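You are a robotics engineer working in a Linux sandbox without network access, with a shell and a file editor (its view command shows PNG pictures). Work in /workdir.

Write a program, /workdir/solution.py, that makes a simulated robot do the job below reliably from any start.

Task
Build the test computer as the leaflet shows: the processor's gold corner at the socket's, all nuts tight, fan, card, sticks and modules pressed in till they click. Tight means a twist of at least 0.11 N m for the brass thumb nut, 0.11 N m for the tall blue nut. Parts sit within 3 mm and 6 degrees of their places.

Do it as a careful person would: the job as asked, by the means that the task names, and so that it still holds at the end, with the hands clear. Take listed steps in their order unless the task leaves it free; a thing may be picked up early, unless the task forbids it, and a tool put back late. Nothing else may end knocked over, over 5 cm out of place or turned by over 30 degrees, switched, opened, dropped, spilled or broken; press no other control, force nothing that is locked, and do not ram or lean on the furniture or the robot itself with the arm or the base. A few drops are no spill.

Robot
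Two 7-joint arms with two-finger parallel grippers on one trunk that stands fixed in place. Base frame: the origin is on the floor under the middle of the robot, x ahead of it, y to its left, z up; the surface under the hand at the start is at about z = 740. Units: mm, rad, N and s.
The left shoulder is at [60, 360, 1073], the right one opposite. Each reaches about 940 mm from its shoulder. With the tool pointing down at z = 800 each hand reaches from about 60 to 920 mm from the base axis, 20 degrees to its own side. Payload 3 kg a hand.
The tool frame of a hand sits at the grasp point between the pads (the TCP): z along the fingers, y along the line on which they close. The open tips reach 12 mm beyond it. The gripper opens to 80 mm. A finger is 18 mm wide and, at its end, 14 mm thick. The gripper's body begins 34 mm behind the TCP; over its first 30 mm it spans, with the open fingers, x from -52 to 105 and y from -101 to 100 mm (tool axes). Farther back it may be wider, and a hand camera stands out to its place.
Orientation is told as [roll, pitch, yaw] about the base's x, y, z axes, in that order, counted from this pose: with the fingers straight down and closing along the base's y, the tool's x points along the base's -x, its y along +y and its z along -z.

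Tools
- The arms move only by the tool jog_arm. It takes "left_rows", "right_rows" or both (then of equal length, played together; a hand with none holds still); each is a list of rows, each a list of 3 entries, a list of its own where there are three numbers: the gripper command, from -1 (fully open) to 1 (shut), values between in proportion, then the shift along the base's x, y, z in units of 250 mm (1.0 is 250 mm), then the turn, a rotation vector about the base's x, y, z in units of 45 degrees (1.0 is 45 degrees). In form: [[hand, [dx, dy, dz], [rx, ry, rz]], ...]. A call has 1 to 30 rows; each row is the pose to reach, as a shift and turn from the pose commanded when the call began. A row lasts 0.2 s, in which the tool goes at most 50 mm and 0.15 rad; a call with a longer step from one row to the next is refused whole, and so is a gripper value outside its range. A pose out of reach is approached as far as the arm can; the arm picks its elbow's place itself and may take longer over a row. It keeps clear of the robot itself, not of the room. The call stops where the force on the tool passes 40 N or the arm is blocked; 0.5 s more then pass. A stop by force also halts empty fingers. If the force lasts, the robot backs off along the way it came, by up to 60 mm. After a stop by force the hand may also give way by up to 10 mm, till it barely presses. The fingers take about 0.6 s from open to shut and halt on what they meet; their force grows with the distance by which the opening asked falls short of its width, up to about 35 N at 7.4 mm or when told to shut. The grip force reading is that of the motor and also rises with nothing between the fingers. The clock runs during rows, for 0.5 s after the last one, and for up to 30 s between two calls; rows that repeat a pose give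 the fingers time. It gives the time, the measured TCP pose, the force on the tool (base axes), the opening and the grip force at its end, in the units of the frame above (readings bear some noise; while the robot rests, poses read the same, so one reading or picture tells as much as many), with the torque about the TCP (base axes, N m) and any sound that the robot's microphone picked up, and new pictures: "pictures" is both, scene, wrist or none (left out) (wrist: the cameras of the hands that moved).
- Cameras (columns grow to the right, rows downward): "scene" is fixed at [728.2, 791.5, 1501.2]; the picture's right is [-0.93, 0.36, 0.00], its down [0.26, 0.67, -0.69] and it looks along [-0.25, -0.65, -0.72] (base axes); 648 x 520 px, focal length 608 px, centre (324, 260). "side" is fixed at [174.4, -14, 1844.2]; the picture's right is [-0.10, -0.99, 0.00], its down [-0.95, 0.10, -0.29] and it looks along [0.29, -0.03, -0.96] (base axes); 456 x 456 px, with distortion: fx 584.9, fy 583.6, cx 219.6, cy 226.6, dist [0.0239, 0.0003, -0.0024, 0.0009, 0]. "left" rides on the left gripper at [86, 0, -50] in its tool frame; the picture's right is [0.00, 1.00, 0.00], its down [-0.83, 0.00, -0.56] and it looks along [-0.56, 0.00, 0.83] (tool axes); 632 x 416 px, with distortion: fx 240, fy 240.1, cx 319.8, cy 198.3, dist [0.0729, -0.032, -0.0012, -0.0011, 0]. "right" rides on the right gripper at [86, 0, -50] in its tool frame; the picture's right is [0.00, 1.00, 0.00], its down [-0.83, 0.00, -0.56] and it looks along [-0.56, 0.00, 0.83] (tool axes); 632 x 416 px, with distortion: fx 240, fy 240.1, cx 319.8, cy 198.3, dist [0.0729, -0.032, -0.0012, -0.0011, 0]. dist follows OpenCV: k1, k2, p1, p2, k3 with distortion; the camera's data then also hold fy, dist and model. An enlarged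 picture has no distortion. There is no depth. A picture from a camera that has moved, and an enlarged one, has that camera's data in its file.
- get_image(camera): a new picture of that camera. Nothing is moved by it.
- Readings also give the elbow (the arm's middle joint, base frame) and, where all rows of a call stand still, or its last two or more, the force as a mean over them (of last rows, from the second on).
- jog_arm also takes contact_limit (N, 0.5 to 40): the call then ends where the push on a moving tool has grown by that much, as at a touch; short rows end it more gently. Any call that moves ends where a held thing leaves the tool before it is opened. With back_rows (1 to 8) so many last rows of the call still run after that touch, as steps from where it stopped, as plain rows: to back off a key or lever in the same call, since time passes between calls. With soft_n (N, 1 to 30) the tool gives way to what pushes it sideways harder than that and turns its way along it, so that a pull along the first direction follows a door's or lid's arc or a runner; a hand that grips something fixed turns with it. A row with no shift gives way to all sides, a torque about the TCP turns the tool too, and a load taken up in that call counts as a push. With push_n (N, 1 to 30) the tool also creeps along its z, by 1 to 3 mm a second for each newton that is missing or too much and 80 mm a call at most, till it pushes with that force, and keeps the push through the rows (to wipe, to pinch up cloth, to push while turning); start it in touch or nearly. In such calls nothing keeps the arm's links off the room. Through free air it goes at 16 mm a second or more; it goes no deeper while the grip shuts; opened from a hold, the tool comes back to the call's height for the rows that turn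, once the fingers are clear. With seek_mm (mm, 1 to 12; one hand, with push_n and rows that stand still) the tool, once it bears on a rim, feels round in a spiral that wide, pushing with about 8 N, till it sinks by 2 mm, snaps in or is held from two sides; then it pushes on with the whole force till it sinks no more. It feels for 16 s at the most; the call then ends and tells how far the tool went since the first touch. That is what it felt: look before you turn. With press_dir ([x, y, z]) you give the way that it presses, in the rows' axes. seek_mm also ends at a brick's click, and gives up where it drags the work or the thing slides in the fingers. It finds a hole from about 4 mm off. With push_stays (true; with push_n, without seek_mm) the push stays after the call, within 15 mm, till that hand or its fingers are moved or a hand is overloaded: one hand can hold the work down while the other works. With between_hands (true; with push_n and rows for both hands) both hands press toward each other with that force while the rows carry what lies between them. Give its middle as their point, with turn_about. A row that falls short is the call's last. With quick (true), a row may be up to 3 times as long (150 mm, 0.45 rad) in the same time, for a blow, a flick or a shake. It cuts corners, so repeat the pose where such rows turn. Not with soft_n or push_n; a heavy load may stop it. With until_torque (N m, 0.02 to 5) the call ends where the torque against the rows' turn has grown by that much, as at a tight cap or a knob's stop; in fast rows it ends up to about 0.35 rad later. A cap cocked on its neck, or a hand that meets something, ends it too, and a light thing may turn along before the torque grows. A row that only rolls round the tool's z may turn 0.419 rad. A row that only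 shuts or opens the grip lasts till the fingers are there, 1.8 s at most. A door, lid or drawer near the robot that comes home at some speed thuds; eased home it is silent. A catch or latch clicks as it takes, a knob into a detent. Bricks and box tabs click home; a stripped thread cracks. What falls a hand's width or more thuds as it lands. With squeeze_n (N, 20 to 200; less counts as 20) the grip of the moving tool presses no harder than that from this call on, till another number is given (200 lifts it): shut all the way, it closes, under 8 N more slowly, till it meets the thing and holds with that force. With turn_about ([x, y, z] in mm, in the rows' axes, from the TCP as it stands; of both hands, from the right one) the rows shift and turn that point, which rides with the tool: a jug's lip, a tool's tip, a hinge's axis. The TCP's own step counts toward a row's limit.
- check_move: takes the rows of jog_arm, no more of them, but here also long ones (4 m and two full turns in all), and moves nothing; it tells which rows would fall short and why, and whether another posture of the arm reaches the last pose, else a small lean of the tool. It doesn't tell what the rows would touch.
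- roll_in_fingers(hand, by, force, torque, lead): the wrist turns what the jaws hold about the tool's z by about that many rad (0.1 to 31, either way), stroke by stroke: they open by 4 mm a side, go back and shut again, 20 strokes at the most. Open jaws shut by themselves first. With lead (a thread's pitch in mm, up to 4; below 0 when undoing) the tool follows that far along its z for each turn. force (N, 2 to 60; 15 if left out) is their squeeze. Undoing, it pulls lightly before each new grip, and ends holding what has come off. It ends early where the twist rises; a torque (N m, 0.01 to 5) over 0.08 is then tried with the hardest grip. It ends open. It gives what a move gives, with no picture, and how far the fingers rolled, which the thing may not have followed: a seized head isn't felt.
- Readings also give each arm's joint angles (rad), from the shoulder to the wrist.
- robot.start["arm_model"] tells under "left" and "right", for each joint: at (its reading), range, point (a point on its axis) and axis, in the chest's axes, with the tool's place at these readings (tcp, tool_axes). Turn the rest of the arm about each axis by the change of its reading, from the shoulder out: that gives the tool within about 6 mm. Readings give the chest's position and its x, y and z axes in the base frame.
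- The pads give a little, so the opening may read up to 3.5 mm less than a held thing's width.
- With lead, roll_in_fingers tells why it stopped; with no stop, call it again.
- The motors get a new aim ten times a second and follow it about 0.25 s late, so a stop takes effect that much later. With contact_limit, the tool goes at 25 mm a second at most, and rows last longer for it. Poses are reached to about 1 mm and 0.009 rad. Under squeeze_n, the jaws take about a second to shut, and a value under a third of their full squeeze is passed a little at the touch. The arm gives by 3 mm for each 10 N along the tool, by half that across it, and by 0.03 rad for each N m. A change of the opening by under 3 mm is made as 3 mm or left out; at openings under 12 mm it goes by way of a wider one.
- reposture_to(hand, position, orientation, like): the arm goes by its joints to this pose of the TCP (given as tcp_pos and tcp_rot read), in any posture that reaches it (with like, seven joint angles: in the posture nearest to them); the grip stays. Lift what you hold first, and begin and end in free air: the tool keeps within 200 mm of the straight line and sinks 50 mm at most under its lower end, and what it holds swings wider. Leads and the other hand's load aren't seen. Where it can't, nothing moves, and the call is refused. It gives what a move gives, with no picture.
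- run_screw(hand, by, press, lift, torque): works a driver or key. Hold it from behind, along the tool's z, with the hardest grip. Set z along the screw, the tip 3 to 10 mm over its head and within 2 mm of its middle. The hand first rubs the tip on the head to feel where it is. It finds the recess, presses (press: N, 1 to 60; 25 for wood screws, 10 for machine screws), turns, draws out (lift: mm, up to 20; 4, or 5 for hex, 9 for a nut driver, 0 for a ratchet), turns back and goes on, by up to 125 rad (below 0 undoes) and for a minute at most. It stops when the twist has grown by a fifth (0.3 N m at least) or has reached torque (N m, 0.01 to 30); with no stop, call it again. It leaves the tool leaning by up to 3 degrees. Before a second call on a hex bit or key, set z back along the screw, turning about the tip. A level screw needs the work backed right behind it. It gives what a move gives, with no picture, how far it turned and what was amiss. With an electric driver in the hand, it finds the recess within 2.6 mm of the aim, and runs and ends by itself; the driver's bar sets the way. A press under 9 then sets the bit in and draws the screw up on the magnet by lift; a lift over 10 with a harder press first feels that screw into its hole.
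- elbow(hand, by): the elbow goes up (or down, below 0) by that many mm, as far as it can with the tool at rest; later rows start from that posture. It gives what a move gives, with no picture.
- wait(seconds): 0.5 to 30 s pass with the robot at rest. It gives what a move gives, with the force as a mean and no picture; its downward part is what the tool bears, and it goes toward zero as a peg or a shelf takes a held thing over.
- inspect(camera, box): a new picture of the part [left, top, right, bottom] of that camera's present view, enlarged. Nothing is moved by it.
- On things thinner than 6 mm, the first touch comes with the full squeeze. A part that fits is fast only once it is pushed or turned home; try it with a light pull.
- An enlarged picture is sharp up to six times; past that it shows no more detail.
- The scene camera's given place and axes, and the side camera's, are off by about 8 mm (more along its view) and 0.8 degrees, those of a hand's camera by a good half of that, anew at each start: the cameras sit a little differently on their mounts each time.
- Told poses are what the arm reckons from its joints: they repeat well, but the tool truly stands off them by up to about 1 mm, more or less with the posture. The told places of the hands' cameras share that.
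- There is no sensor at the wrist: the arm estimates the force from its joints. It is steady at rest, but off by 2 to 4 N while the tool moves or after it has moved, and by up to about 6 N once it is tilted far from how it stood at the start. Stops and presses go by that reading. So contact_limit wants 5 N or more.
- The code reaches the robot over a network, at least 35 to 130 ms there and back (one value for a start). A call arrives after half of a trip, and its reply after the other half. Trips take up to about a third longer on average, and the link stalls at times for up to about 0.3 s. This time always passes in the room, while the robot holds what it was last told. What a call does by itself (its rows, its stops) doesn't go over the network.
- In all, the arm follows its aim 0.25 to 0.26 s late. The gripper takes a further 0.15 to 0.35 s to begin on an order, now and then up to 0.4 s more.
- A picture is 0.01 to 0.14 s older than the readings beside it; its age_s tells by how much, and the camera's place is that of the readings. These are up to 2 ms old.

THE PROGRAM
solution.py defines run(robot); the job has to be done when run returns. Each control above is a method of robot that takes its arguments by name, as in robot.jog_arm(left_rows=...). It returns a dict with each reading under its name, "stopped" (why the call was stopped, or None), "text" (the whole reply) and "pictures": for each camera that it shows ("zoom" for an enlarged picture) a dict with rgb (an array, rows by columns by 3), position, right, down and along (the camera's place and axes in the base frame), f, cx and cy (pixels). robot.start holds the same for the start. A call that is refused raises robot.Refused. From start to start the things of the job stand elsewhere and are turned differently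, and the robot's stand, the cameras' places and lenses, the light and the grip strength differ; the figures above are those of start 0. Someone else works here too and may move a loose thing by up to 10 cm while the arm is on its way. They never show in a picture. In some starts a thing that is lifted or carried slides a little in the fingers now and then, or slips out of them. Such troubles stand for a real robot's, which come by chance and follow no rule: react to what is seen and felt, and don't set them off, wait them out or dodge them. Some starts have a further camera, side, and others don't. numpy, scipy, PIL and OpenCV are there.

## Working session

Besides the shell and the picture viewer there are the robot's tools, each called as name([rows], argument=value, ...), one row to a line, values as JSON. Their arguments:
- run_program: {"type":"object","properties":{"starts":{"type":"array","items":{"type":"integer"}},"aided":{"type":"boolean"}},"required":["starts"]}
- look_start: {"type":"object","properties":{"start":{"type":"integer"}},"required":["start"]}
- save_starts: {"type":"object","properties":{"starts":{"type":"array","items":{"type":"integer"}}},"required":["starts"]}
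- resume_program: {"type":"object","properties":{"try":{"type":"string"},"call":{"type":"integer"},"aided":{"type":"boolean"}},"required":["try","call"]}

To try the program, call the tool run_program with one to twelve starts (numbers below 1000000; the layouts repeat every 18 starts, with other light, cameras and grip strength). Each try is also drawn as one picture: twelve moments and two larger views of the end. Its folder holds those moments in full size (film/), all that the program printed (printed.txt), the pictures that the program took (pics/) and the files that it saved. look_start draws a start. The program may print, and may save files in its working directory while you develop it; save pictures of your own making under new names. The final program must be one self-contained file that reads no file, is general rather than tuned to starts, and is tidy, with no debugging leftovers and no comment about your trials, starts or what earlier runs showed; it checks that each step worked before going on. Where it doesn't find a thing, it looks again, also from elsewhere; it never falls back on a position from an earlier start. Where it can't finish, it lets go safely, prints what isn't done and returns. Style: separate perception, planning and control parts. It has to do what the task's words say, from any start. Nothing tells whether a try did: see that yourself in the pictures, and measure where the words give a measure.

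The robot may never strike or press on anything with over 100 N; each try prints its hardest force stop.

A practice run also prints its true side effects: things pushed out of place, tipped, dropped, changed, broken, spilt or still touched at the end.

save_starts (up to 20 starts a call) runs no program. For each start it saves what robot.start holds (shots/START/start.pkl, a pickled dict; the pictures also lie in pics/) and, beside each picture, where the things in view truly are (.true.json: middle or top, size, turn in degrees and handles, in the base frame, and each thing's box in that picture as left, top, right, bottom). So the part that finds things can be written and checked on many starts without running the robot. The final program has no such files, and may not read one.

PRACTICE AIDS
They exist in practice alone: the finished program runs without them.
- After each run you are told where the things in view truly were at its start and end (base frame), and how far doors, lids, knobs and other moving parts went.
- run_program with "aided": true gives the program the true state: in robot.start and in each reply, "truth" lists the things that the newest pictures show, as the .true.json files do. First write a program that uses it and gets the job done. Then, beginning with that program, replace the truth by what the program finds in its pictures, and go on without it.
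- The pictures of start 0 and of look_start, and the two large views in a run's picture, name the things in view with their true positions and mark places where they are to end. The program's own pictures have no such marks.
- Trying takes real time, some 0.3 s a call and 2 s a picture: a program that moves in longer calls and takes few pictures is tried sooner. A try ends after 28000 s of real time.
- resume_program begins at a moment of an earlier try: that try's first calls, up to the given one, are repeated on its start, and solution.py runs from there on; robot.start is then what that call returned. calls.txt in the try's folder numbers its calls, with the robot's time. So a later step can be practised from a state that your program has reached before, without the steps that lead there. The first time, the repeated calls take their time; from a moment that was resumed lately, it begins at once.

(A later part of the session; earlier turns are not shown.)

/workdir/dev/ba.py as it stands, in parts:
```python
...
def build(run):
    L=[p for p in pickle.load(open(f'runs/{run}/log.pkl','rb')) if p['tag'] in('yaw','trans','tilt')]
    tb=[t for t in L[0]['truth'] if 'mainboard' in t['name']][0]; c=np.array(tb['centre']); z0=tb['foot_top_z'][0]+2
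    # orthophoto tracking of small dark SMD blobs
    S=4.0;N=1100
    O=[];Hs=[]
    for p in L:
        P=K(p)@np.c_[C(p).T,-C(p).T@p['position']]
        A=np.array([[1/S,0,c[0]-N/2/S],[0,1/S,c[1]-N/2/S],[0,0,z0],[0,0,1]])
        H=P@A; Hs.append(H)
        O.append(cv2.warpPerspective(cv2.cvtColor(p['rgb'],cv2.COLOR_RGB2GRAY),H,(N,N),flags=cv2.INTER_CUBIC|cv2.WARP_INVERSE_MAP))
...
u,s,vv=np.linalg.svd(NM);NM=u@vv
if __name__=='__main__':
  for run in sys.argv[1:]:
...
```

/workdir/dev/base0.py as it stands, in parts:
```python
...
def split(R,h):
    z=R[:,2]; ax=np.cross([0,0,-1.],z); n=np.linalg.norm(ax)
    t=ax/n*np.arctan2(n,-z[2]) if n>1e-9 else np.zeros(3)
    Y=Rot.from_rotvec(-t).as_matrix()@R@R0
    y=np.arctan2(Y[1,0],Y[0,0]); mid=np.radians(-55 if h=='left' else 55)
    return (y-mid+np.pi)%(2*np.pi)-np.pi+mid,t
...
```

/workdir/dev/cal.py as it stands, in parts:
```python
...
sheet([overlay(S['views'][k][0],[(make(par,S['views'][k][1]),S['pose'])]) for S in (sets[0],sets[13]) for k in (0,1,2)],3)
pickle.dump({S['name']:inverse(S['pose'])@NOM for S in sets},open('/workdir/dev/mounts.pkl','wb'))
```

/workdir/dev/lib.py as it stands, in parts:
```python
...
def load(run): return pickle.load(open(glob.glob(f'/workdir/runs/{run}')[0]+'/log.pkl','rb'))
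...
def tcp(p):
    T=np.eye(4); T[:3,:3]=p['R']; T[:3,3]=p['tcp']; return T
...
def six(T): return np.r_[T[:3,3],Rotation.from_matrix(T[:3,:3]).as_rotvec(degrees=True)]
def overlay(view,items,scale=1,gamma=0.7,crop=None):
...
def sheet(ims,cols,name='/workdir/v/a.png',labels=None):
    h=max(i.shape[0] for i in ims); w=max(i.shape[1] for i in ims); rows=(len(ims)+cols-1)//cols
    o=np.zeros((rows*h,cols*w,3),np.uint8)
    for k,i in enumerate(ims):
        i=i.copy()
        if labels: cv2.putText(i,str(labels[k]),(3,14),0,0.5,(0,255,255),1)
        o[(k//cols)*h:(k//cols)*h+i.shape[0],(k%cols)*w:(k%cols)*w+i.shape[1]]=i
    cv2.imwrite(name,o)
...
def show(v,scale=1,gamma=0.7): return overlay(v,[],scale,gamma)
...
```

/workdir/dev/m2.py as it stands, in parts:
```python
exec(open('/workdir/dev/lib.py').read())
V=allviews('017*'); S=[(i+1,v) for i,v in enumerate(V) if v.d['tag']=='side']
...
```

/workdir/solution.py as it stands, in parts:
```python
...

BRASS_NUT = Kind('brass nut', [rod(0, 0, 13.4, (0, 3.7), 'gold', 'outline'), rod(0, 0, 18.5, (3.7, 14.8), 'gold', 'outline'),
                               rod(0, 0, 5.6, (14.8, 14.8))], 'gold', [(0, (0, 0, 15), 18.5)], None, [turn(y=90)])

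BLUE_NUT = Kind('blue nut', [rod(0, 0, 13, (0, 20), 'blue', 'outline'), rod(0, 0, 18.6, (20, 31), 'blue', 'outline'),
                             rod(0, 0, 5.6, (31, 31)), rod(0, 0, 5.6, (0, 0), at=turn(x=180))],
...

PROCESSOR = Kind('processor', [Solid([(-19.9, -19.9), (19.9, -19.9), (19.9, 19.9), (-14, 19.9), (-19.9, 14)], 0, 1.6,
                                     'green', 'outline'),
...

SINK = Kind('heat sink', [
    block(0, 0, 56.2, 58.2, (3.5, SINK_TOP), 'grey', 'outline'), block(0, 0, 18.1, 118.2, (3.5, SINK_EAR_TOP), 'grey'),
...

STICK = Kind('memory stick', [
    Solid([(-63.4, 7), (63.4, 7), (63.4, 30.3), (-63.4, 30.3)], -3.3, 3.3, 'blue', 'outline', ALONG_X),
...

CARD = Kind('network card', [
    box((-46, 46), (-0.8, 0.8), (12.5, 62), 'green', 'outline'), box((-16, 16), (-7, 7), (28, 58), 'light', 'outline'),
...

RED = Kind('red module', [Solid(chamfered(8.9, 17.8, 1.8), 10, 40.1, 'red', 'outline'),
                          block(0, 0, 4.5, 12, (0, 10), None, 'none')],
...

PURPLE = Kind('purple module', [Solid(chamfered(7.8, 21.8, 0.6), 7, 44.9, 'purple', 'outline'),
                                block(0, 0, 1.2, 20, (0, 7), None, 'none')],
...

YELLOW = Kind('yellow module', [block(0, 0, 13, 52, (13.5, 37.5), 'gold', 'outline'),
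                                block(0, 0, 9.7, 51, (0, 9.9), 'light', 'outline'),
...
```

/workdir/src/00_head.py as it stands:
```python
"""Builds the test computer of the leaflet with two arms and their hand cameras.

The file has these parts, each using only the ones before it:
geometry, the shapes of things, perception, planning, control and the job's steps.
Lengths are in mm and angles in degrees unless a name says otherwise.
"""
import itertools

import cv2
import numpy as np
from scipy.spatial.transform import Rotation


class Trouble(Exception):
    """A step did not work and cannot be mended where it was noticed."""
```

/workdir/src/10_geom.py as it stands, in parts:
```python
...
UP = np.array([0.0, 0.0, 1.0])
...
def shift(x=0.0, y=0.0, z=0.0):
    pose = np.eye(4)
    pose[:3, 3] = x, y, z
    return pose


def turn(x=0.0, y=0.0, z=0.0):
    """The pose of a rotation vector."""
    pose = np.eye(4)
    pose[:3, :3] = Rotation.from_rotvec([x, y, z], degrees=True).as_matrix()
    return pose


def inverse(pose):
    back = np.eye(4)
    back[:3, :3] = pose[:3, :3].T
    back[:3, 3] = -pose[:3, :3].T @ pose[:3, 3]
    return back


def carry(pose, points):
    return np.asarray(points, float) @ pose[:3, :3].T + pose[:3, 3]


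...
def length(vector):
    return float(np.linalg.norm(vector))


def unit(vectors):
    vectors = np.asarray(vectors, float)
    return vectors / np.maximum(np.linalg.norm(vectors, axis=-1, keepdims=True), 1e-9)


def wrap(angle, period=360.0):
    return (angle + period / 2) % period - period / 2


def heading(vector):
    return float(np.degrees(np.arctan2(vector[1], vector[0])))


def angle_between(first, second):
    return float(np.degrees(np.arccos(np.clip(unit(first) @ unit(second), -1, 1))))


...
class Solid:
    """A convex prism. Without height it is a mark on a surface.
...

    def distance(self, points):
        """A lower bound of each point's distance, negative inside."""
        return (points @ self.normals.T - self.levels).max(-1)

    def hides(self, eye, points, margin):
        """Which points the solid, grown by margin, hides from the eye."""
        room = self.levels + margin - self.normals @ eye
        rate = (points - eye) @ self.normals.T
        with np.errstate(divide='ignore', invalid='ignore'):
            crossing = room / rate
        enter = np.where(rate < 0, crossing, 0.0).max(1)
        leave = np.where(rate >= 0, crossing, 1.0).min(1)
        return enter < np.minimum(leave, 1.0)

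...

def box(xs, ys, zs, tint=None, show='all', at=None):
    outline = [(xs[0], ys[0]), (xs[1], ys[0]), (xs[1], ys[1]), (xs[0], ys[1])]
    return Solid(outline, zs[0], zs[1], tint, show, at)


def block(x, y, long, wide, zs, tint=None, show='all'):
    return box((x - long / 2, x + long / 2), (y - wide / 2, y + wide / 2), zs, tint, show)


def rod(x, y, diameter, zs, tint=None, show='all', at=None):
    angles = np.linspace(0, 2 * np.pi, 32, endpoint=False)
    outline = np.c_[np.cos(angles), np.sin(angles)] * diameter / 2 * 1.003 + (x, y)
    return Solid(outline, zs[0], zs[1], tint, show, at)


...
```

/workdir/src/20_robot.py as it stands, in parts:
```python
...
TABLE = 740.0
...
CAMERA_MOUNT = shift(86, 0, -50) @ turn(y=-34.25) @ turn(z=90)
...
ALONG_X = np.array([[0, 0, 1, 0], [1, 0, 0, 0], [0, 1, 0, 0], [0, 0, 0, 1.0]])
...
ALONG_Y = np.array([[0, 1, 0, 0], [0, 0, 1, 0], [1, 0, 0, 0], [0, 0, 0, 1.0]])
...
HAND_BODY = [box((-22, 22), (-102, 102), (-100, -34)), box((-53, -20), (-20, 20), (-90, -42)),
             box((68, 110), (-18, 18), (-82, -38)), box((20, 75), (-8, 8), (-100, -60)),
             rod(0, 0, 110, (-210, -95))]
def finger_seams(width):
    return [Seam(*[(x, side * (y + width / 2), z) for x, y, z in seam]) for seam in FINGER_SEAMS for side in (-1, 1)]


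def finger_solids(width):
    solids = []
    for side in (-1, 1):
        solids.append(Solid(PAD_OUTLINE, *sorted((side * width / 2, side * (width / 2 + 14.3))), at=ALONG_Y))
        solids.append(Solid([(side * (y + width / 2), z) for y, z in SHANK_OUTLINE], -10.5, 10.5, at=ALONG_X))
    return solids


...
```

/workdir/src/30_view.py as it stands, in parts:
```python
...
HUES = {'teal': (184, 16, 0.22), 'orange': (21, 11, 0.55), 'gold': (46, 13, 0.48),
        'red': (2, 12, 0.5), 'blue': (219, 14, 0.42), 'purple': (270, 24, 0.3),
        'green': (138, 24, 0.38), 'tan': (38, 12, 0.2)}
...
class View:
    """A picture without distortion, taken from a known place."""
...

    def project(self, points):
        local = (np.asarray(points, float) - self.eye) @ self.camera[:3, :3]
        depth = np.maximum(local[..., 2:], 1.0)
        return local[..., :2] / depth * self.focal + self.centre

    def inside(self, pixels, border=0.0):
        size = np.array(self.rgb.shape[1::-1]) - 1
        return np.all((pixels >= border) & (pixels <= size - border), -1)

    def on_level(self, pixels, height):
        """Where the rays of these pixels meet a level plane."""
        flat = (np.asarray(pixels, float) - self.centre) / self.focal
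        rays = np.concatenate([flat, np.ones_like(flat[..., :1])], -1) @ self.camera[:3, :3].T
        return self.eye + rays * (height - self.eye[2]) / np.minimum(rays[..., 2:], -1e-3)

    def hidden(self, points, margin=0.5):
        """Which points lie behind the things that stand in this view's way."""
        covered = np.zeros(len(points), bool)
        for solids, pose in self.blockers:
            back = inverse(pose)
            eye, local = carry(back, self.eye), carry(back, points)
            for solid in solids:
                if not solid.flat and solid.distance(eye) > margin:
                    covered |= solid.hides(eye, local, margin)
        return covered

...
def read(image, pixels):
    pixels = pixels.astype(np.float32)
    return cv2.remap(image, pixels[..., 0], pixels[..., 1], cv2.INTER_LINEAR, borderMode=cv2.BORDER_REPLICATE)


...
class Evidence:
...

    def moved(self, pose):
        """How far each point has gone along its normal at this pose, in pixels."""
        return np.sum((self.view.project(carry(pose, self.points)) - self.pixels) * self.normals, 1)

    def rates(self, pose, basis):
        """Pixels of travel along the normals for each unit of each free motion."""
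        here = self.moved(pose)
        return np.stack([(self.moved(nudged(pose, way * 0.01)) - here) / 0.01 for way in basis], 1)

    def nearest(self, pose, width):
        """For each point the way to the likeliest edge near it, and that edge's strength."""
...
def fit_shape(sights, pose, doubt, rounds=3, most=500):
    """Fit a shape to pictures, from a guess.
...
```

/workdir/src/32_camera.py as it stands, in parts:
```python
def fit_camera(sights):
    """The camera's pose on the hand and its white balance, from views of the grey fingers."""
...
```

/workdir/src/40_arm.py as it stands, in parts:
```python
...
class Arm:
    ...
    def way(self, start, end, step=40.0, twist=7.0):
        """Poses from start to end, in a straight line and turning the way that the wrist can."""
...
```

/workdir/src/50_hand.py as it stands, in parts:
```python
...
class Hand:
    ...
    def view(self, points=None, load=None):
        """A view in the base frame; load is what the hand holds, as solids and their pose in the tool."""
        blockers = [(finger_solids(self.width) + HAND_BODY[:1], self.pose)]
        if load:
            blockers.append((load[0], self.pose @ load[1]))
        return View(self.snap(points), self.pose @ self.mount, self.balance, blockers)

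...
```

```bash
cd /workdir && python3 - <<'E'
import re
p='src/00_head.py'; s=open(p).read(); s=s.replace("import itertools\n","import copy\nimport itertools\n"); open(p,'w').write(s)
p='src/10_geom.py'; s=open(p).read()
s=s.replace('''    def distance(self, points):
        """A lower''','''    def moved(self, pose):
        other = copy.copy(self)
        other.corners, other.middle, other.starts, other.ends = (
            carry(pose, points) for points in (self.corners, self.middle, self.starts, self.ends))
        other.normals = self.normals @ pose[:3, :3].T
        other.levels = self.levels + other.normals @ pose[:3, 3]
        return other

    def distance(self, points):
        """A lower''')
s=s.replace('''def box(xs, ys''','''def moved(solids, pose):
    return [solid.moved(pose) for solid in solids]


def box(xs, ys''')
s=s.replace('''    def hides(self, eye''','''    def skin(self, gap=3.0):
        """Points on the edges, and more sparsely all over the faces."""
        points = [np.linspace(start, end, int(length(end - start) / gap) + 2)
                  for start, end in zip(self.starts, self.ends)]
        top, bottom = np.split(self.corners, 2)
        reach = np.arange(-self.radius, self.radius, 2.5 * gap)
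        across = unit(top[1] - top[0])
        grid = np.array(list(itertools.product(reach, reach))) @ [across, np.cross(self.normals[-2], across)]
        grid = grid[self.distance(self.middle + grid) < 0]
        rim = np.vstack(points[:len(top)]) - top.mean(0)
        points += [ring.mean(0) + grid for ring in (top, bottom)]
        points += [middle + rim[::2] for middle in
                   np.linspace(top.mean(0), bottom.mean(0), int(length(top[0] - bottom[0]) / (2.5 * gap)) + 2)]
        points = np.vstack(points)
        return points[np.unique(np.round(points / (0.6 * gap)), axis=0, return_index=True)[1]]

    def hides(self, eye''')
open(p,'w').write(s)
E
cat > src/22_parts.py <<'E'
# ---------------------------------------------------------------------------
# Shapes: the parts and the bench
#
# Each part is drawn as it sits in the finished computer: x away from the frame's
# label, z up, the origin in the middle of its underside.
# ---------------------------------------------------------------------------

def chamfered(long, wide, corner):
    x, y = long / 2, wide / 2
    return [(corner - x, -y), (x - corner, -y), (x, corner - y), (x, y - corner),
            (x - corner, y), (corner - x, y), (-x, y - corner), (-x, corner - y)]


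class Pinch:
    """A way to take a part: the spot between the pads, the part's width there and the axis on
    which they close. The TCP may stay short of the spot by up to slack."""

    def __init__(self, spot, width, axis, slack):
        self.spot, self.width, self.slack = np.array(spot, float), width, slack
        self.axis = np.eye(3)['xyz'.index(axis)]


class Kind:
    """What is known of a sort of part.

    tints are the colours that give it away, turns the yaws at which it looks and fits the same
    (ANY_TURN for a round one) and lies the other ways in which it may come to rest.
    """

    def __init__(self, name, count, solids, tints, pinches=(), turns=(0,), lies=()):
        self.name, self.count, self.solids, self.tints = name, count, solids, tints
        self.pinches, self.turns, self.round = pinches, turns, turns is ANY_TURN
        self.bodies = [solid for solid in solids if not solid.flat]
        self.corners = np.vstack([solid.corners for solid in self.bodies])
        self.middle = (self.corners.min(0) + self.corners.max(0)) / 2
        self.radius = np.linalg.norm(self.corners - self.middle, axis=1).max()
        self.skin = np.vstack([solid.skin() for solid in self.bodies])
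        self.rests = [np.eye(4)] + [self.resting(pose @ shift(*-self.middle)) for pose in lies]

    def resting(self, pose):
        """The pose, lowered or raised till the part rests on the level of the origin."""
        return shift(z=-carry(pose, self.corners)[:, 2].min()) @ pose


ANY_TURN = tuple(range(0, 360, 15))
CORNER_STUDS = [(x, y) for x in (76, -76) for y in (96, -96)]
RAIL_TOP, FRAME_STUD_TOP, SPACER_HEIGHT = 28.0, 53.5, 14.0
BOARD_TOP, SOCKET_FLOOR, SLOT_FLOOR, BOARD_STUD_TOP = 1.6, 5.6, 3.5, 31.4
SOCKET = (0, -18)
SINK_STUDS = [(0, 32), (0, -68)]
STICK_SLOTS = [(46, -18), (-46, -18)]
CARD_SLOT, RED_SLOT, PURPLE_SLOT, YELLOW_SLOT = (0.3, 74), (70, 46), (-70, 30), (-70, -44)
PROCESSOR_TOP, SINK_EAR_TOP, SINK_TOP = 5.0, 7.5, 25.8

FRAME = Kind('frame', 1, [
    *[block(x, 0, 19.4, 240, (8, 27.6), 'dark', 'outline') for x in (-76, 76)],
    *[block(0, y, 132.6, 19.4, (8, 27.6), 'dark', 'outline') for y in (-59.7, 59.7)],
    *[block(x, y, 11.4, 15.9, (RAIL_TOP, RAIL_TOP), 'light') for x, y in CORNER_STUDS],
    *[rod(x, y, 5, (RAIL_TOP, FRAME_STUD_TOP), None, 'outline') for x, y in CORNER_STUDS],
    *[rod(x, y, 18, (0, 8), None, 'none') for x, y in CORNER_STUDS],
    box((14, 22), (-22, 22), (86.3, 86.3), 'orange', 'none', turn(y=-90)),
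], ['dark'], turns=(0, 180))

BOARD = Kind('mainboard', 1, [
    block(0, 0, 170, 212, (0.2, BOARD_TOP), 'light', 'outline'),
    block(74.5, -18, 20.4, 75.5, (BOARD_TOP, 28.3)),
    *[rod(x, y, size, (BOARD_TOP, BOARD_TOP), tint) for x, y in CORNER_STUDS
      for size, tint in ((10.9, 'gold'), (6.1, None))],
    *[block(*slot, 6.9, 139, (BOARD_TOP, 8.6), 'dark', 'outline') for slot in STICK_SLOTS],
    block(*CARD_SLOT, 61.6, 8, (BOARD_TOP, 11.5), 'dark', 'outline'),
    block(*PURPLE_SLOT, 6.9, 25.5, (BOARD_TOP, 8.6), 'dark', 'outline'),
    block(*YELLOW_SLOT, 15.4, 56.2, (BOARD_TOP, 12.6), 'dark', 'outline'),
    block(*RED_SLOT, 10.5, 18.2, (BOARD_TOP, 11.5), None, 'outline'),
    block(*SOCKET, 46, 46, (BOARD_TOP, SOCKET_FLOOR), 'dark', 'outline'),
    block(*SOCKET, 32.1, 32.1, (SOCKET_FLOOR, SOCKET_FLOOR), 'gold'),
    Solid([(-17.5, 14.6), (-32.3, 14.6), (-32.3, -0.2)], BOARD_TOP, BOARD_TOP, 'gold'),
    block(-19.9, 94, 29.9, 13.9, (BOARD_TOP, 6.4)), rod(30, 94, 19.4, (BOARD_TOP, 4.4), None, 'outline'),
    block(0, -90, 70, 20, (BOARD_TOP, 10), None, 'none'),
    *[rod(x, y, 10, (BOARD_TOP, 13.1), None, 'none') for x, y in SINK_STUDS],
    *[rod(x, y, 5, (13.1, BOARD_STUD_TOP), None, 'none') for x, y in SINK_STUDS],
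], ['light'], [Pinch((74.5, -10, 25), 20.4, 'x', 4)])

SPACER = Kind('spacer', 4, [
    rod(0, 0, 14, (0, SPACER_HEIGHT), 'orange', 'outline'), rod(0, 0, 5.9, (SPACER_HEIGHT, SPACER_HEIGHT)),
], ['orange'], [Pinch((0, 0, 10), 14, 'y', 8)], ANY_TURN, [turn(y=90), turn(y=-90)])

BRASS_NUT = Kind('brass nut', 4, [
    rod(0, 0, 13.4, (0, 3.7), 'gold', 'outline'), rod(0, 0, 18.5, (3.7, 14.8), 'gold', 'outline'),
    rod(0, 0, 5.6, (14.8, 14.8)), rod(0, 0, 5.6, (0, 0), at=turn(x=180)),
], ['gold'], [Pinch((0, 0, 12), 18.5, 'y', 8)], ANY_TURN, [turn(y=90), turn(y=180)])

BLUE_NUT = Kind('blue nut', 2, [
    rod(0, 0, 13, (0, 20), 'blue', 'outline'), rod(0, 0, 18.6, (20, 31), 'blue', 'outline'),
    rod(0, 0, 5.6, (31, 31)), rod(0, 0, 5.6, (0, 0), at=turn(x=180)),
], ['blue'], [Pinch((0, 0, 26), 18.6, 'y', 8)], ANY_TURN, [turn(y=81.5), turn(y=180)])

PROCESSOR = Kind('processor', 1, [
    Solid([(-19.9, -19.9), (19.9, -19.9), (19.9, 19.9), (-14, 19.9), (-19.9, 14)], 0, 1.6, 'green', 'outline'),
    Solid(chamfered(33, 33, 1.7), 1.6, 4.6, 'grey', 'outline'),
    Solid([(-14.6, 14.6), (-14.6, 2.9), (-2.9, 14.6)], PROCESSOR_TOP, PROCESSOR_TOP, 'gold'),
], ['green'], [Pinch((0, 0, 11.3), 40, axis, 0) for axis in 'yx'])

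SINK = Kind('heat sink', 1, [
    block(0, 0, 56.2, 58.2, (3.5, SINK_TOP), 'grey', 'outline'), block(0, 0, 18.1, 118.2, (3.5, SINK_EAR_TOP), 'grey'),
    block(0, 0, 34, 34, (0, 3.5), None, 'none'),
    *[rod(0, y, 6.1, (SINK_EAR_TOP, SINK_EAR_TOP)) for y in (-50, 50)],
    *[block(x * a, y * b, c, d, (SINK_TOP, 29.3), 'dark', 'outline') for x in (-1, 1) for y in (-1, 1)
      for a, b, c, d in ((26.7, 22.7, 2.3, 10.3), (22.7, 26.7, 10.3, 2.3))],
], ['grey'], [Pinch((0, 0, 22), 56.2, 'x', 6), Pinch((0, 0, 24), 58.2, 'y', 6)], (0, 180))

FAN = Kind('fan', 1, [
    Solid(chamfered(50, 50, 3.2), 0, 14.9, 'grey'), rod(0, 0, 46.8, (14.9, 14.9)),
    rod(0, 0, 15.4, (14.9, 14.9), 'blue', 'none'),
    *[rod(x, y, 4.7, (14.9, 14.9)) for x in (-20, 20) for y in (-20, 20)],
], ['grey', 'blue'], [Pinch((0, 0, 15), 50, axis, 4) for axis in 'xy'], (0, 90, 180, 270))

STICK = Kind('memory stick', 2, [
    Solid([(-63.7, 4.9), (63.7, 4.9), (63.7, 30.6), (-63.7, 30.6)], -3.3, 3.3, 'blue', 'outline', ALONG_X),
    Solid([(10.5, 30.6), (63.5, 30.6), (60.2, 34), (14.4, 34)], -3.3, 3.3, 'blue', 'outline', ALONG_X),
    Solid([(-25.3, 30.6), (-63.5, 30.6), (-60.2, 34), (-29.1, 34)], -3.3, 3.3, 'blue', 'outline', ALONG_X),
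    block(0, 0, 1.3, 133.4, (0, 16), None, 'none'),
], ['blue'], [Pinch((0, 0, 28), 6.6, 'x', 6)], lies=[turn(y=90), turn(y=-90)])

CARD = Kind('network card', 1, [
    box((-46.1, 46.1), (-0.8, 0.8), (9, 62.2), 'green', 'outline'),
    box((-16, 16), (-7, 7), (26.3, 58.6), 'grey', 'outline'),
    box((26.5, 45.4), (-6, -0.8), (21, 36)), box((-28.2, 28.2), (-0.8, 0.8), (0, 9), None, 'none'),
], ['green'], [Pinch((0, 0, 50), 14, 'y', 6)], lies=[turn(x=90), turn(x=-90)])

RED = Kind('red module', 1, [
    Solid(chamfered(8.6, 17.7, 1.6), 10, 41.2, 'red', 'outline'), block(0, 0, 4.5, 12.2, (0, 10), None, 'none'),
], ['red'], [Pinch((0, 0, 35), 17.8, 'y', 8)], (0, 180), [turn(y=90)])

PURPLE = Kind('purple module', 1, [
    Solid(chamfered(7.8, 21.8, 0.6), 6, 45.5, 'purple', 'outline'), block(0, 0, 1.6, 20.2, (0, 6), None, 'none'),
], ['purple'], [Pinch((0, 0, 39), 21.8, 'y', 8)], (0, 180), [turn(y=90)])

YELLOW = Kind('yellow module', 1, [
    block(0, 0, 13, 52, (13.5, 37.5), 'gold', 'outline'),
    block(0, 0, 9.7, 51, (0, 9.9), 'grey', 'outline'), block(0, 0, 13, 52, (9.9, 13.5), 'grey', 'outline'),
    box((20.5, 30.5), (-4.8, 4.8), (6.5, 6.5), 'dark', 'none', turn(y=-90)),
], ['gold'], [Pinch((0, 0, 28), 52, 'y', 8)], lies=[turn(y=90), turn(y=-90)])

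KINDS = [BOARD, FRAME, STICK, CARD, YELLOW, PROCESSOR, SINK, FAN, RED, PURPLE, BLUE_NUT, BRASS_NUT, SPACER]

# The bench and what is fixed on it, about the middle of the parts tray.
TRAY_TOP = 5.0
TRAY = Kind('tray', 1, [block(0, 0, 199, 249, (0, TRAY_TOP), 'tan', 'outline')], ['tan'], turns=(0, 180))
BENCH_X, BENCH_Y = (-235, 305), (-300, 850)
PEDESTAL = block(-61.7, 84.5, 30, 30, (TRAY_TOP, 14))
HOLDERS = [block(40.3, -40.3, 10, 141, (TRAY_TOP, 15)), block(82.3, -40.3, 10, 141, (TRAY_TOP, 15)),
           block(40.5, 92.3, 64, 9, (TRAY_TOP, 16)), block(-12.1, 4.6, 12, 28, (TRAY_TOP, 16)),
           block(-67.9, -95.4, 9, 17, (TRAY_TOP, 14)), block(-12.3, -73.5, 15, 56, (TRAY_TOP, 15))]
BOARD_REST = [block(-4.5, 555, 121, 150, (0, 4)), block(-4.5, 495, 121, 16, (4, 16)), block(-4.5, 615, 121, 16, (4, 16))]
LEAFLET = Solid([(0, 107), (0, 305), (335, 305)], 64, 491, at=ALONG_Y)
WALLS = [box((BENCH_X[1], 900), (-900, 1500), (-300, 1500)), box((-900, 900), (-900, BENCH_Y[0]), (-300, 1500))]
BENCH_TOP = box(BENCH_X, (BENCH_Y[0], 1500), (-50, 0))


E
cat > src/34_find.py <<'E'
# ---------------------------------------------------------------------------
# Perception: finding parts by their colours and shapes
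# ---------------------------------------------------------------------------

def level_frame(kind, pose):
    """Level axes at a part's middle."""
    return shift(*carry(pose, kind.middle))


def refit(views, solids, pose, frame, doubt, **options):
    """fit_shape with the doubt given along and about the axes of another frame."""
    local = moved(solids, inverse(frame) @ pose)
    fitted, score = fit_shape([(view, local) for view in views], frame, doubt, **options)
    return fitted @ inverse(frame) @ pose, score


def paint(image, pixels, value):
    hull = cv2.convexHull(np.round(np.clip(pixels, -4000, 4000) * 16).astype(np.int32))
    cv2.fillConvexPoly(image, hull, value, shift=4)


def cover(view, solids, grow=0.0):
    """The pixels that these solids take up, grown by some pixels."""
    mask = np.zeros(view.rgb.shape[:2], np.uint8)
    for solid in solids:
        points = np.linspace(solid.starts, solid.ends, 2 if solid.radius < 60 else 12).reshape(-1, 3)
        points = points[(points - view.eye) @ view.camera[:3, 2] > 5]
        if len(points) > 2:
            paint(mask, view.project(points), 1)
    size = 2 * int(round(grow)) + 1
    return cv2.dilate(mask, cv2.getStructuringElement(cv2.MORPH_ELLIPSE, (size, size))) > 0


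class Patch:
    """The part of a view about a place, scaled down, for matching a kind's colours in many poses."""

    def __init__(self, view, kind, place, reach, usable):
        self.view, self.kind = view, kind
        native = view.focal / max((place - view.eye) @ view.camera[:3, 2], 20.0)
        self.zoom = min(2.0, np.clip(kind.radius * 0.9, 18, 50) / (kind.radius * native))
        slant = length(place - view.eye) * native / view.focal
        self.inner = int(native * self.zoom * kind.radius * slant) + 6
        self.margin = int(np.ceil(native * self.zoom * reach))
        self.middle = view.project(place)
        steps = np.arange(-self.inner - self.margin, self.inner + self.margin + 1) / self.zoom
        grid = np.stack(np.meshgrid(steps, steps), -1) + self.middle
        self.usable = read(usable.astype(np.float32), grid) * view.inside(grid)
        self.tints = {tint: read(cv2.GaussianBlur(view.tint(tint), (0, 0), 0.4 / self.zoom), grid) * self.usable
                      for tint in {solid.tint for solid in kind.solids} - {None}}

    def labels(self, pose):
        """A picture of which solid shows where, counted from 1."""
        image = np.zeros((2 * self.inner + 1,) * 2, np.uint8)
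        eye = carry(inverse(pose), self.view.eye)
        corners = [carry(pose, solid.corners) for solid in self.kind.solids]
        order = np.argsort([points[:, 2].max() + 99 * solid.flat for points, solid in zip(corners, self.kind.solids)],
                           kind='stable')
        for index in order:
            solid = self.kind.solids[index]
            if not solid.flat or (solid.normals[-2] @ eye > solid.levels[-2] and not any(
                    body.hides(eye, solid.middle[None], -0.1)[0] for body in self.kind.bodies[:3])):
                paint(image, (self.view.project(corners[index]) - self.middle) * self.zoom + self.inner, int(index) + 1)
        return image

    def match(self, pose):
        """The best agreement of the colours near this pose, up to 1, and the pose shifted to there."""
        labels = self.labels(pose)
        shown = np.array([None, *[solid.tint or 'any' for solid in self.kind.solids]])
        total, weights = 0.0, 1e-6
        for tint, image in self.tints.items():
            own = (shown == tint)[labels]
            ring = (cv2.dilate(own.astype(np.uint8), np.ones((7, 7))) > 0) & ~own & ~(shown == 'any')[labels]
            if own.sum() > 3 and ring.any():
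                weight = np.sqrt(own.sum()) * (1.0 if tint in HUES else 0.6)
                pattern = (own / own.sum() - ring / ring.sum()).astype(np.float32)
                total = total + weight * cv2.matchTemplate(image, pattern, cv2.TM_CCORR)
                weights += weight
        _, best, _, spot = cv2.minMaxLoc(np.atleast_2d(total / weights))
        middle = carry(pose, self.kind.middle)
        pixel = self.view.project(middle) + (np.array(spot) - self.margin) / self.zoom
        return best, shift(*self.view.on_level(pixel, middle[2]) - middle) @ pose


def colour_score(view, kind, pose):
    patch = Patch(view, kind, carry(pose, kind.middle), 0, np.ones(view.rgb.shape[:2]))
    return patch.match(pose)[0]


def blobs(view, kind, usable):
    """The middles of those patches of a kind's colours that are large enough, the largest first."""
    found = []
    for tint in kind.tints:
        mask = (view.tint(tint) > 0.5) & usable
        _, _, stats, middles = cv2.connectedComponentsWithStats(mask.astype(np.uint8))
        size = max(solid.radius for solid in kind.solids if solid.tint == tint)
        for area, middle in zip(stats[1:, cv2.CC_STAT_AREA], middles[1:]):
            scale = view.focal / ((view.on_level(middle, TABLE + 10) - view.eye) @ view.camera[:3, 2])
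            if area > max(12, min(0.3 * size ** 2, 6 * size) * scale ** 2):
                found.append((area, middle, np.sqrt(area) / scale))
    return [entry[1:] for entry in sorted(found, key=lambda entry: -entry[0])[:kind.count + 5]]


def guesses(view, kind, pixel, spread, usable, support):
    """The poses that best match a patch of colour; support gives the height to rest on at a place."""
    ground = view.on_level(pixel, TABLE + 10)
    for _ in range(2):
        level = support(ground, kind)
        ground = view.on_level(pixel, level + min(kind.middle[2], 15))
    patch = Patch(view, kind, ground, 0.5 * max(kind.radius, spread) + 4, usable)
    trials = []
    for index, rest in enumerate(kind.rests):
        period = 360 // len(kind.turns) if abs(rest[2, 2]) > 0.9 else 360
        step = 6 if kind.radius > 45 else 12
        for yaw in [0] if period < 90 else np.arange(-period / 2, period / 2, step):
            place = view.on_level(pixel, level + carry(rest, kind.middle)[2])
            score, pose = patch.match(shift(*place[:2], level) @ turn(z=yaw) @ rest)
            trials.append((score, index, yaw, period, pose))
    best = []
    for trial in sorted(trials, key=lambda trial: -trial[0]):
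        if trial[0] > 0.25 and all(trial[1] != other[1] or abs(wrap(trial[2] - other[2], trial[3])) > 30
                                   for other in best):
            best.append(trial)
    return [trial[4] for trial in best[:4] if trial[0] > best[0][0] - 0.15]


def loose_doubt(kind, pose, shifts, turns, tilts=0.0):
    """How unsure a pose is in level axes; a round part that stands has no yaw to find."""
    standing = kind.round and abs(pose[2, 2]) > 0.9
    return shifts, shifts, 0.7 * tilts, tilts, tilts, 0 if standing else turns


def judge(views, kind, pose, doubt):
    """A part's pose fitted from a guess, and its merit by edges and colours, up to 1."""
    pose, score = refit(views, kind.solids, pose, level_frame(kind, pose), doubt, most=350)
    return pose, (score + colour_score(views[-1], kind, pose)) / 2


def search(view, kind, usable, support):
    """The likeliest part of this kind among the usable pixels: its merit and pose."""
    found = [(0.0, None)]
    for pixel, spread in blobs(view, kind, usable):
        for pose in guesses(view, kind, pixel, spread, usable, support):
            tilts = 7 if kind is BOARD else 0
            pose, merit = judge([view], kind, pose, loose_doubt(kind, pose, 2 + kind.radius / 25, 5, tilts))
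            if tilts:
                pose, merit = judge([view], kind, pose, loose_doubt(kind, pose, 3, 1.5, 3))
            found.append((merit, pose))
        if max(merit for merit, _ in found) > 0.6:
            break
    return max(found, key=lambda entry: entry[0])


E
cat > src/36_scene.py <<'E'
# ---------------------------------------------------------------------------
# Perception: what is where
# ---------------------------------------------------------------------------

FOUND = 0.42


class Thing:
    """One part. Once it is in its place, seat is its pose in the frame's axes."""

    def __init__(self, kind, pose, merit=0.0):
        self.kind, self.pose, self.merit = kind, pose, merit
        self.seat = None

    @property
    def middle(self):
        return carry(self.pose, self.kind.middle)


class Scene:
    """The bench with its fixtures, the parts on it and which of its spots have been seen."""

    def __init__(self, tray):
        self.tray = tray
        self.things = []
        self.supports = moved([*TRAY.solids, PEDESTAL, *BOARD_REST], tray)
        self.holders = moved(HOLDERS, tray)
        self.leaflet = LEAFLET.moved(tray)
        self.room = moved([LEAFLET, *WALLS], tray)
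        self.bench = BENCH_TOP.moved(tray)
        self.top = box(BENCH_X, BENCH_Y, (0, 40)).moved(tray)
        spots = carry(tray, [(x, y, 8) for x in np.arange(BENCH_X[0] + 10, BENCH_X[1], 15)
                             for y in np.arange(BENCH_Y[0] + 10, BENCH_Y[1], 15)])
        self.spots = spots[self.leaflet.distance(spots) > 10]
        self.seen = np.zeros(len(self.spots), bool)

    def of(self, kind):
        return [thing for thing in self.things if thing.kind is kind]

    def loose(self, kind):
        return [thing for thing in self.of(kind) if thing.seat is None]

    def blockers(self, but=()):
        """What can hide something, as a View takes it."""
        return [(thing.kind.bodies, thing.pose) for thing in self.things if thing not in but] + [
            ([self.leaflet], np.eye(4))]

    def support(self, place, kind):
        """The height on which a part of this kind would rest at a place."""
        solids = list(self.supports)
        if kind is BOARD:
            return TABLE + 10
        if kind is not FRAME:
            for thing in self.of(BOARD):
                if thing.seat is not None:
                    solids += moved(BOARD.bodies[:1], thing.pose)
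        under = [solid.corners[:, 2].max() for solid in solids if kind is not FRAME
                 and solid.distance(np.r_[place[:2], solid.middle[2]]) < 0]
        return max([TABLE, *under])

    def unexplained(self, view, tint):
        """The pixels on the bench whose colour no known part accounts for."""
        scale = view.focal / (view.eye[2] - TABLE)
        known = [solid.moved(thing.pose) for thing in self.things for solid in thing.kind.solids
                 if solid.tint == tint or tint not in HUES]
        return ~cover(view, known, 2 * scale + 1)

    def in_sight(self, view, thing):
        """The share of a part that the view should show."""
        points = carry(thing.pose, thing.kind.skin[::max(1, len(thing.kind.skin) // 60)])
        others = view.behind(self.blockers([thing]))
        return np.mean(view.inside(view.project(points), 2) & ~others.hidden(points))

    def take_in(self, view):
        """Forget the loose parts that a view no longer shows, and add those that it newly shows."""
        for thing in [thing for thing in self.things if thing.seat is None]:
            if self.in_sight(view, thing) > 0.9 and colour_score(view, thing.kind, thing.pose) < 0.2:
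                self.things.remove(thing)
        free = cover(view, [self.top]) & ~cover(view, [self.leaflet], 2)
        for solids, pose in view.blockers:
            free &= ~cover(view, moved(solids, pose), 2)
        for kind in KINDS:
            while len(self.of(kind)) < kind.count:
                usable = free & np.logical_and.reduce([self.unexplained(view, tint) for tint in kind.tints])
                merit, pose = search(view.behind(self.blockers()), kind, usable, self.support)
                if merit < FOUND:
                    break
                self.things.append(Thing(kind, pose, merit))
        self.seen |= self.shown(view, self.spots)

    def shown(self, view, points):
        """Which points a view shows, near enough to make out a small part."""
        depth = (points - view.eye) @ view.camera[:3, 2]
        steep = (view.eye[2] - points[:, 2]) > 0.68 * np.linalg.norm(points - view.eye, axis=1)
        clear = view.inside(view.project(points), 12) & steep & (depth < view.focal / 0.55)
        clear[clear] = ~view.behind(self.blockers()).hidden(points[clear], 4)
        return clear


def find_tray(view):
    """The parts tray's merit and pose; it tells where the bench's fixtures are."""
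    usable = ~cover(view, [solid for solids, pose in view.blockers for solid in moved(solids, pose)], 2)
    return search(view, TRAY, usable, lambda place, kind: TABLE)


E
python3 - <<'E'
p='/workdir/src/30_view.py'; s=open(p).read()
s=s.replace('''    def project(self, points):''','''    def behind(self, blockers):
        """The same view with more things in its way."""
        other = copy.copy(self)
        other.blockers = self.blockers + list(blockers)
        return other

    def project(self, points):''',1)
s=s.replace('''            for solid in solids:
                if not solid.flat and solid.distance(eye) > margin:
                    covered |= solid.hides(eye, local, margin)
''','''            ways = unit(local - eye)
            for solid in solids:
                toward = solid.middle - eye
                near = (ways @ toward) ** 2 > toward @ toward - (solid.radius + 2 * margin) ** 2
                if near.any() and not solid.flat and solid.distance(eye) > margin:
                    covered[near] |= solid.hides(eye, local[near], margin)
''')
open(p,'w').write(s)
E
cat > dev/t1.py <<'E'
exec(open('/workdir/dev/lib.py').read())
M=pickle.load(open('/workdir/dev/mounts.pkl','rb'))
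def survey(s):
    r=f'008_start{s}' if s<48 else f'009_start{s}'; L=load(r); V=[]
    for cam in('left','right'):
        S=[(View(p,CAMERA_MOUNT),finger_seams(p['w'])) for p in L if p['tag']=='finger' and p['cam']==cam]
        k=r+cam+'c'
        if k not in M: M[k]=fit_camera(S)[:2]; pickle.dump(M,open('/workdir/dev/mounts.pkl','wb'))
    for p in L:
        if p['tag']=='survey':
            m,b=M[r+p['cam']+'c']; V.append(View(p,tcp(p)@m,b,[(finger_solids(p['w'])+HAND_BODY[:1],tcp(p))]))
    truth={(t['name'],tuple(t['centre'])):t for p in L for t in (p['truth'] or [])}
    return V[::-1],list(truth.values())
NAMES={'mainboard':'mainboard','spacer':'spacer','brass nut':'brass','blue nut':'blue nut','processor':'processor','heat sink':'heat sink','fan':'fan','memory stick':'stick','network card':'card','red module':'red','purple module':'purple','yellow module':'yellow','frame':'frame'}
if __name__=='__main__':
  for s in map(int,sys.argv[1:]):
    t0=time.time(); V,truth=survey(s); t0=time.time()
    m,tray=find_tray(V[0]); sc=Scene(tray)
    for v in V: sc.take_in(v)
    out=[]
    for k in KINDS:
        for t in sc.of(k):
            c=[q for q in truth if NAMES[k.name] in q['name'].replace('sink fan','fan')]
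            q=min(c,key=lambda q:length(q['centre']-t.middle)) if c else None
            e=length((q['centre']-t.middle)[:2]) if q else -1
            dy=wrap(heading(t.pose[:3,1])-180-q['yaw'],360/len(k.turns)) if q and not k.round and abs(t.pose[2,2])>.9 else 0
            ti=angle_between(t.pose[:3,2],UP)
            if t.merit<0.55 or e>2.5 or abs(dy)>4 or (q and abs(ti-q['tilt'])>4): out.append(f"{k.name[:6]}({t.merit:.2f} e{e:.0f} y{dy:.0f} t{ti:.0f}/{q['tilt'] if q else ''})")
        if len(sc.of(k))<k.count: out.append(f'MISS {k.count-len(sc.of(k))} {k.name}')
    F=sc.of(FRAME)
    print(s,f'{time.time()-t0:.0f}s tray {m:.2f}',six(tray)[[0,1,5]].round(1),'F',six(inverse(tray)@F[0].pose)[[0,1,5]].round(1) if F else '',*out,flush=True)
    pickle.dump((tray,[(t.kind.name,t.pose) for t in sc.things],sc.seen),open(f'/workdir/dev/scene{s%18}.pkl','wb'))
    sheet([overlay(v,[(t.kind.solids,t.pose) for t in sc.things]) for v in V[:4]],2,f'/workdir/v/s{s%18}.png')
E
OMP_NUM_THREADS=1 python3 dev/t1.py 36 37 38
```

```text
36 12s tray 0.71 [ 634.1 -244.9   -0. ] F [ -9.9 268.7  -0. ] mainbo(0.61 e3 y-0 t5/6) frame(0.54 e-1 y0 t0/) memory(0.44 e0 y-0 t0/0) MISS 1 memory stick MISS 1 processor brass (0.56 e4 y0 t90/0) brass (0.74 e2 y0 t90/0) brass (0.58 e3 y0 t90/0) MISS 1 brass nut spacer(0.75 e2 y0 t90/0) spacer(0.75 e0 y0 t90/0) spacer(0.67 e1 y0 t90/0) MISS 1 spacer
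37 12s tray 0.71 [ 634.  -294.8   -0.1] F [ -9.9 268.8   0. ] mainbo(0.63 e4 y-0 t8/7) memory(0.48 e0 y-0 t0/0) MISS 1 memory stick yellow(0.54 e2 y-180 t0/0) MISS 1 processor purple(0.48 e-1 y0 t0/) brass (0.50 e3 y0 t90/0) brass (0.46 e428 y0 t90/0) brass (0.62 e3 y0 t90/0) brass (0.74 e2 y0 t90/0) spacer(0.63 e1 y0 t90/0) spacer(0.64 e1 y0 t90/0) MISS 2 spacer
38 14s tray 0.70 [ 633.8 -295.    -0.1] F [-10.  275.4   0. ] memory(0.51 e0 y0 t0/0) memory(0.46 e1 y0 t0/0) MISS 1 processor MISS 1 heat sink purple(0.48 e-1 y0 t0/) brass (0.57 e4 y0 t90/0) brass (0.72 e2 y0 t90/0) brass (0.75 e2 y0 t90/0) brass (0.67 e2 y0 t90/0) spacer(0.62 e2 y0 t90/0) spacer(0.65 e1 y0 t90/0) spacer(0.64 e1 y0 t90/0) spacer(0.62 e2 y0 t90/0)
```

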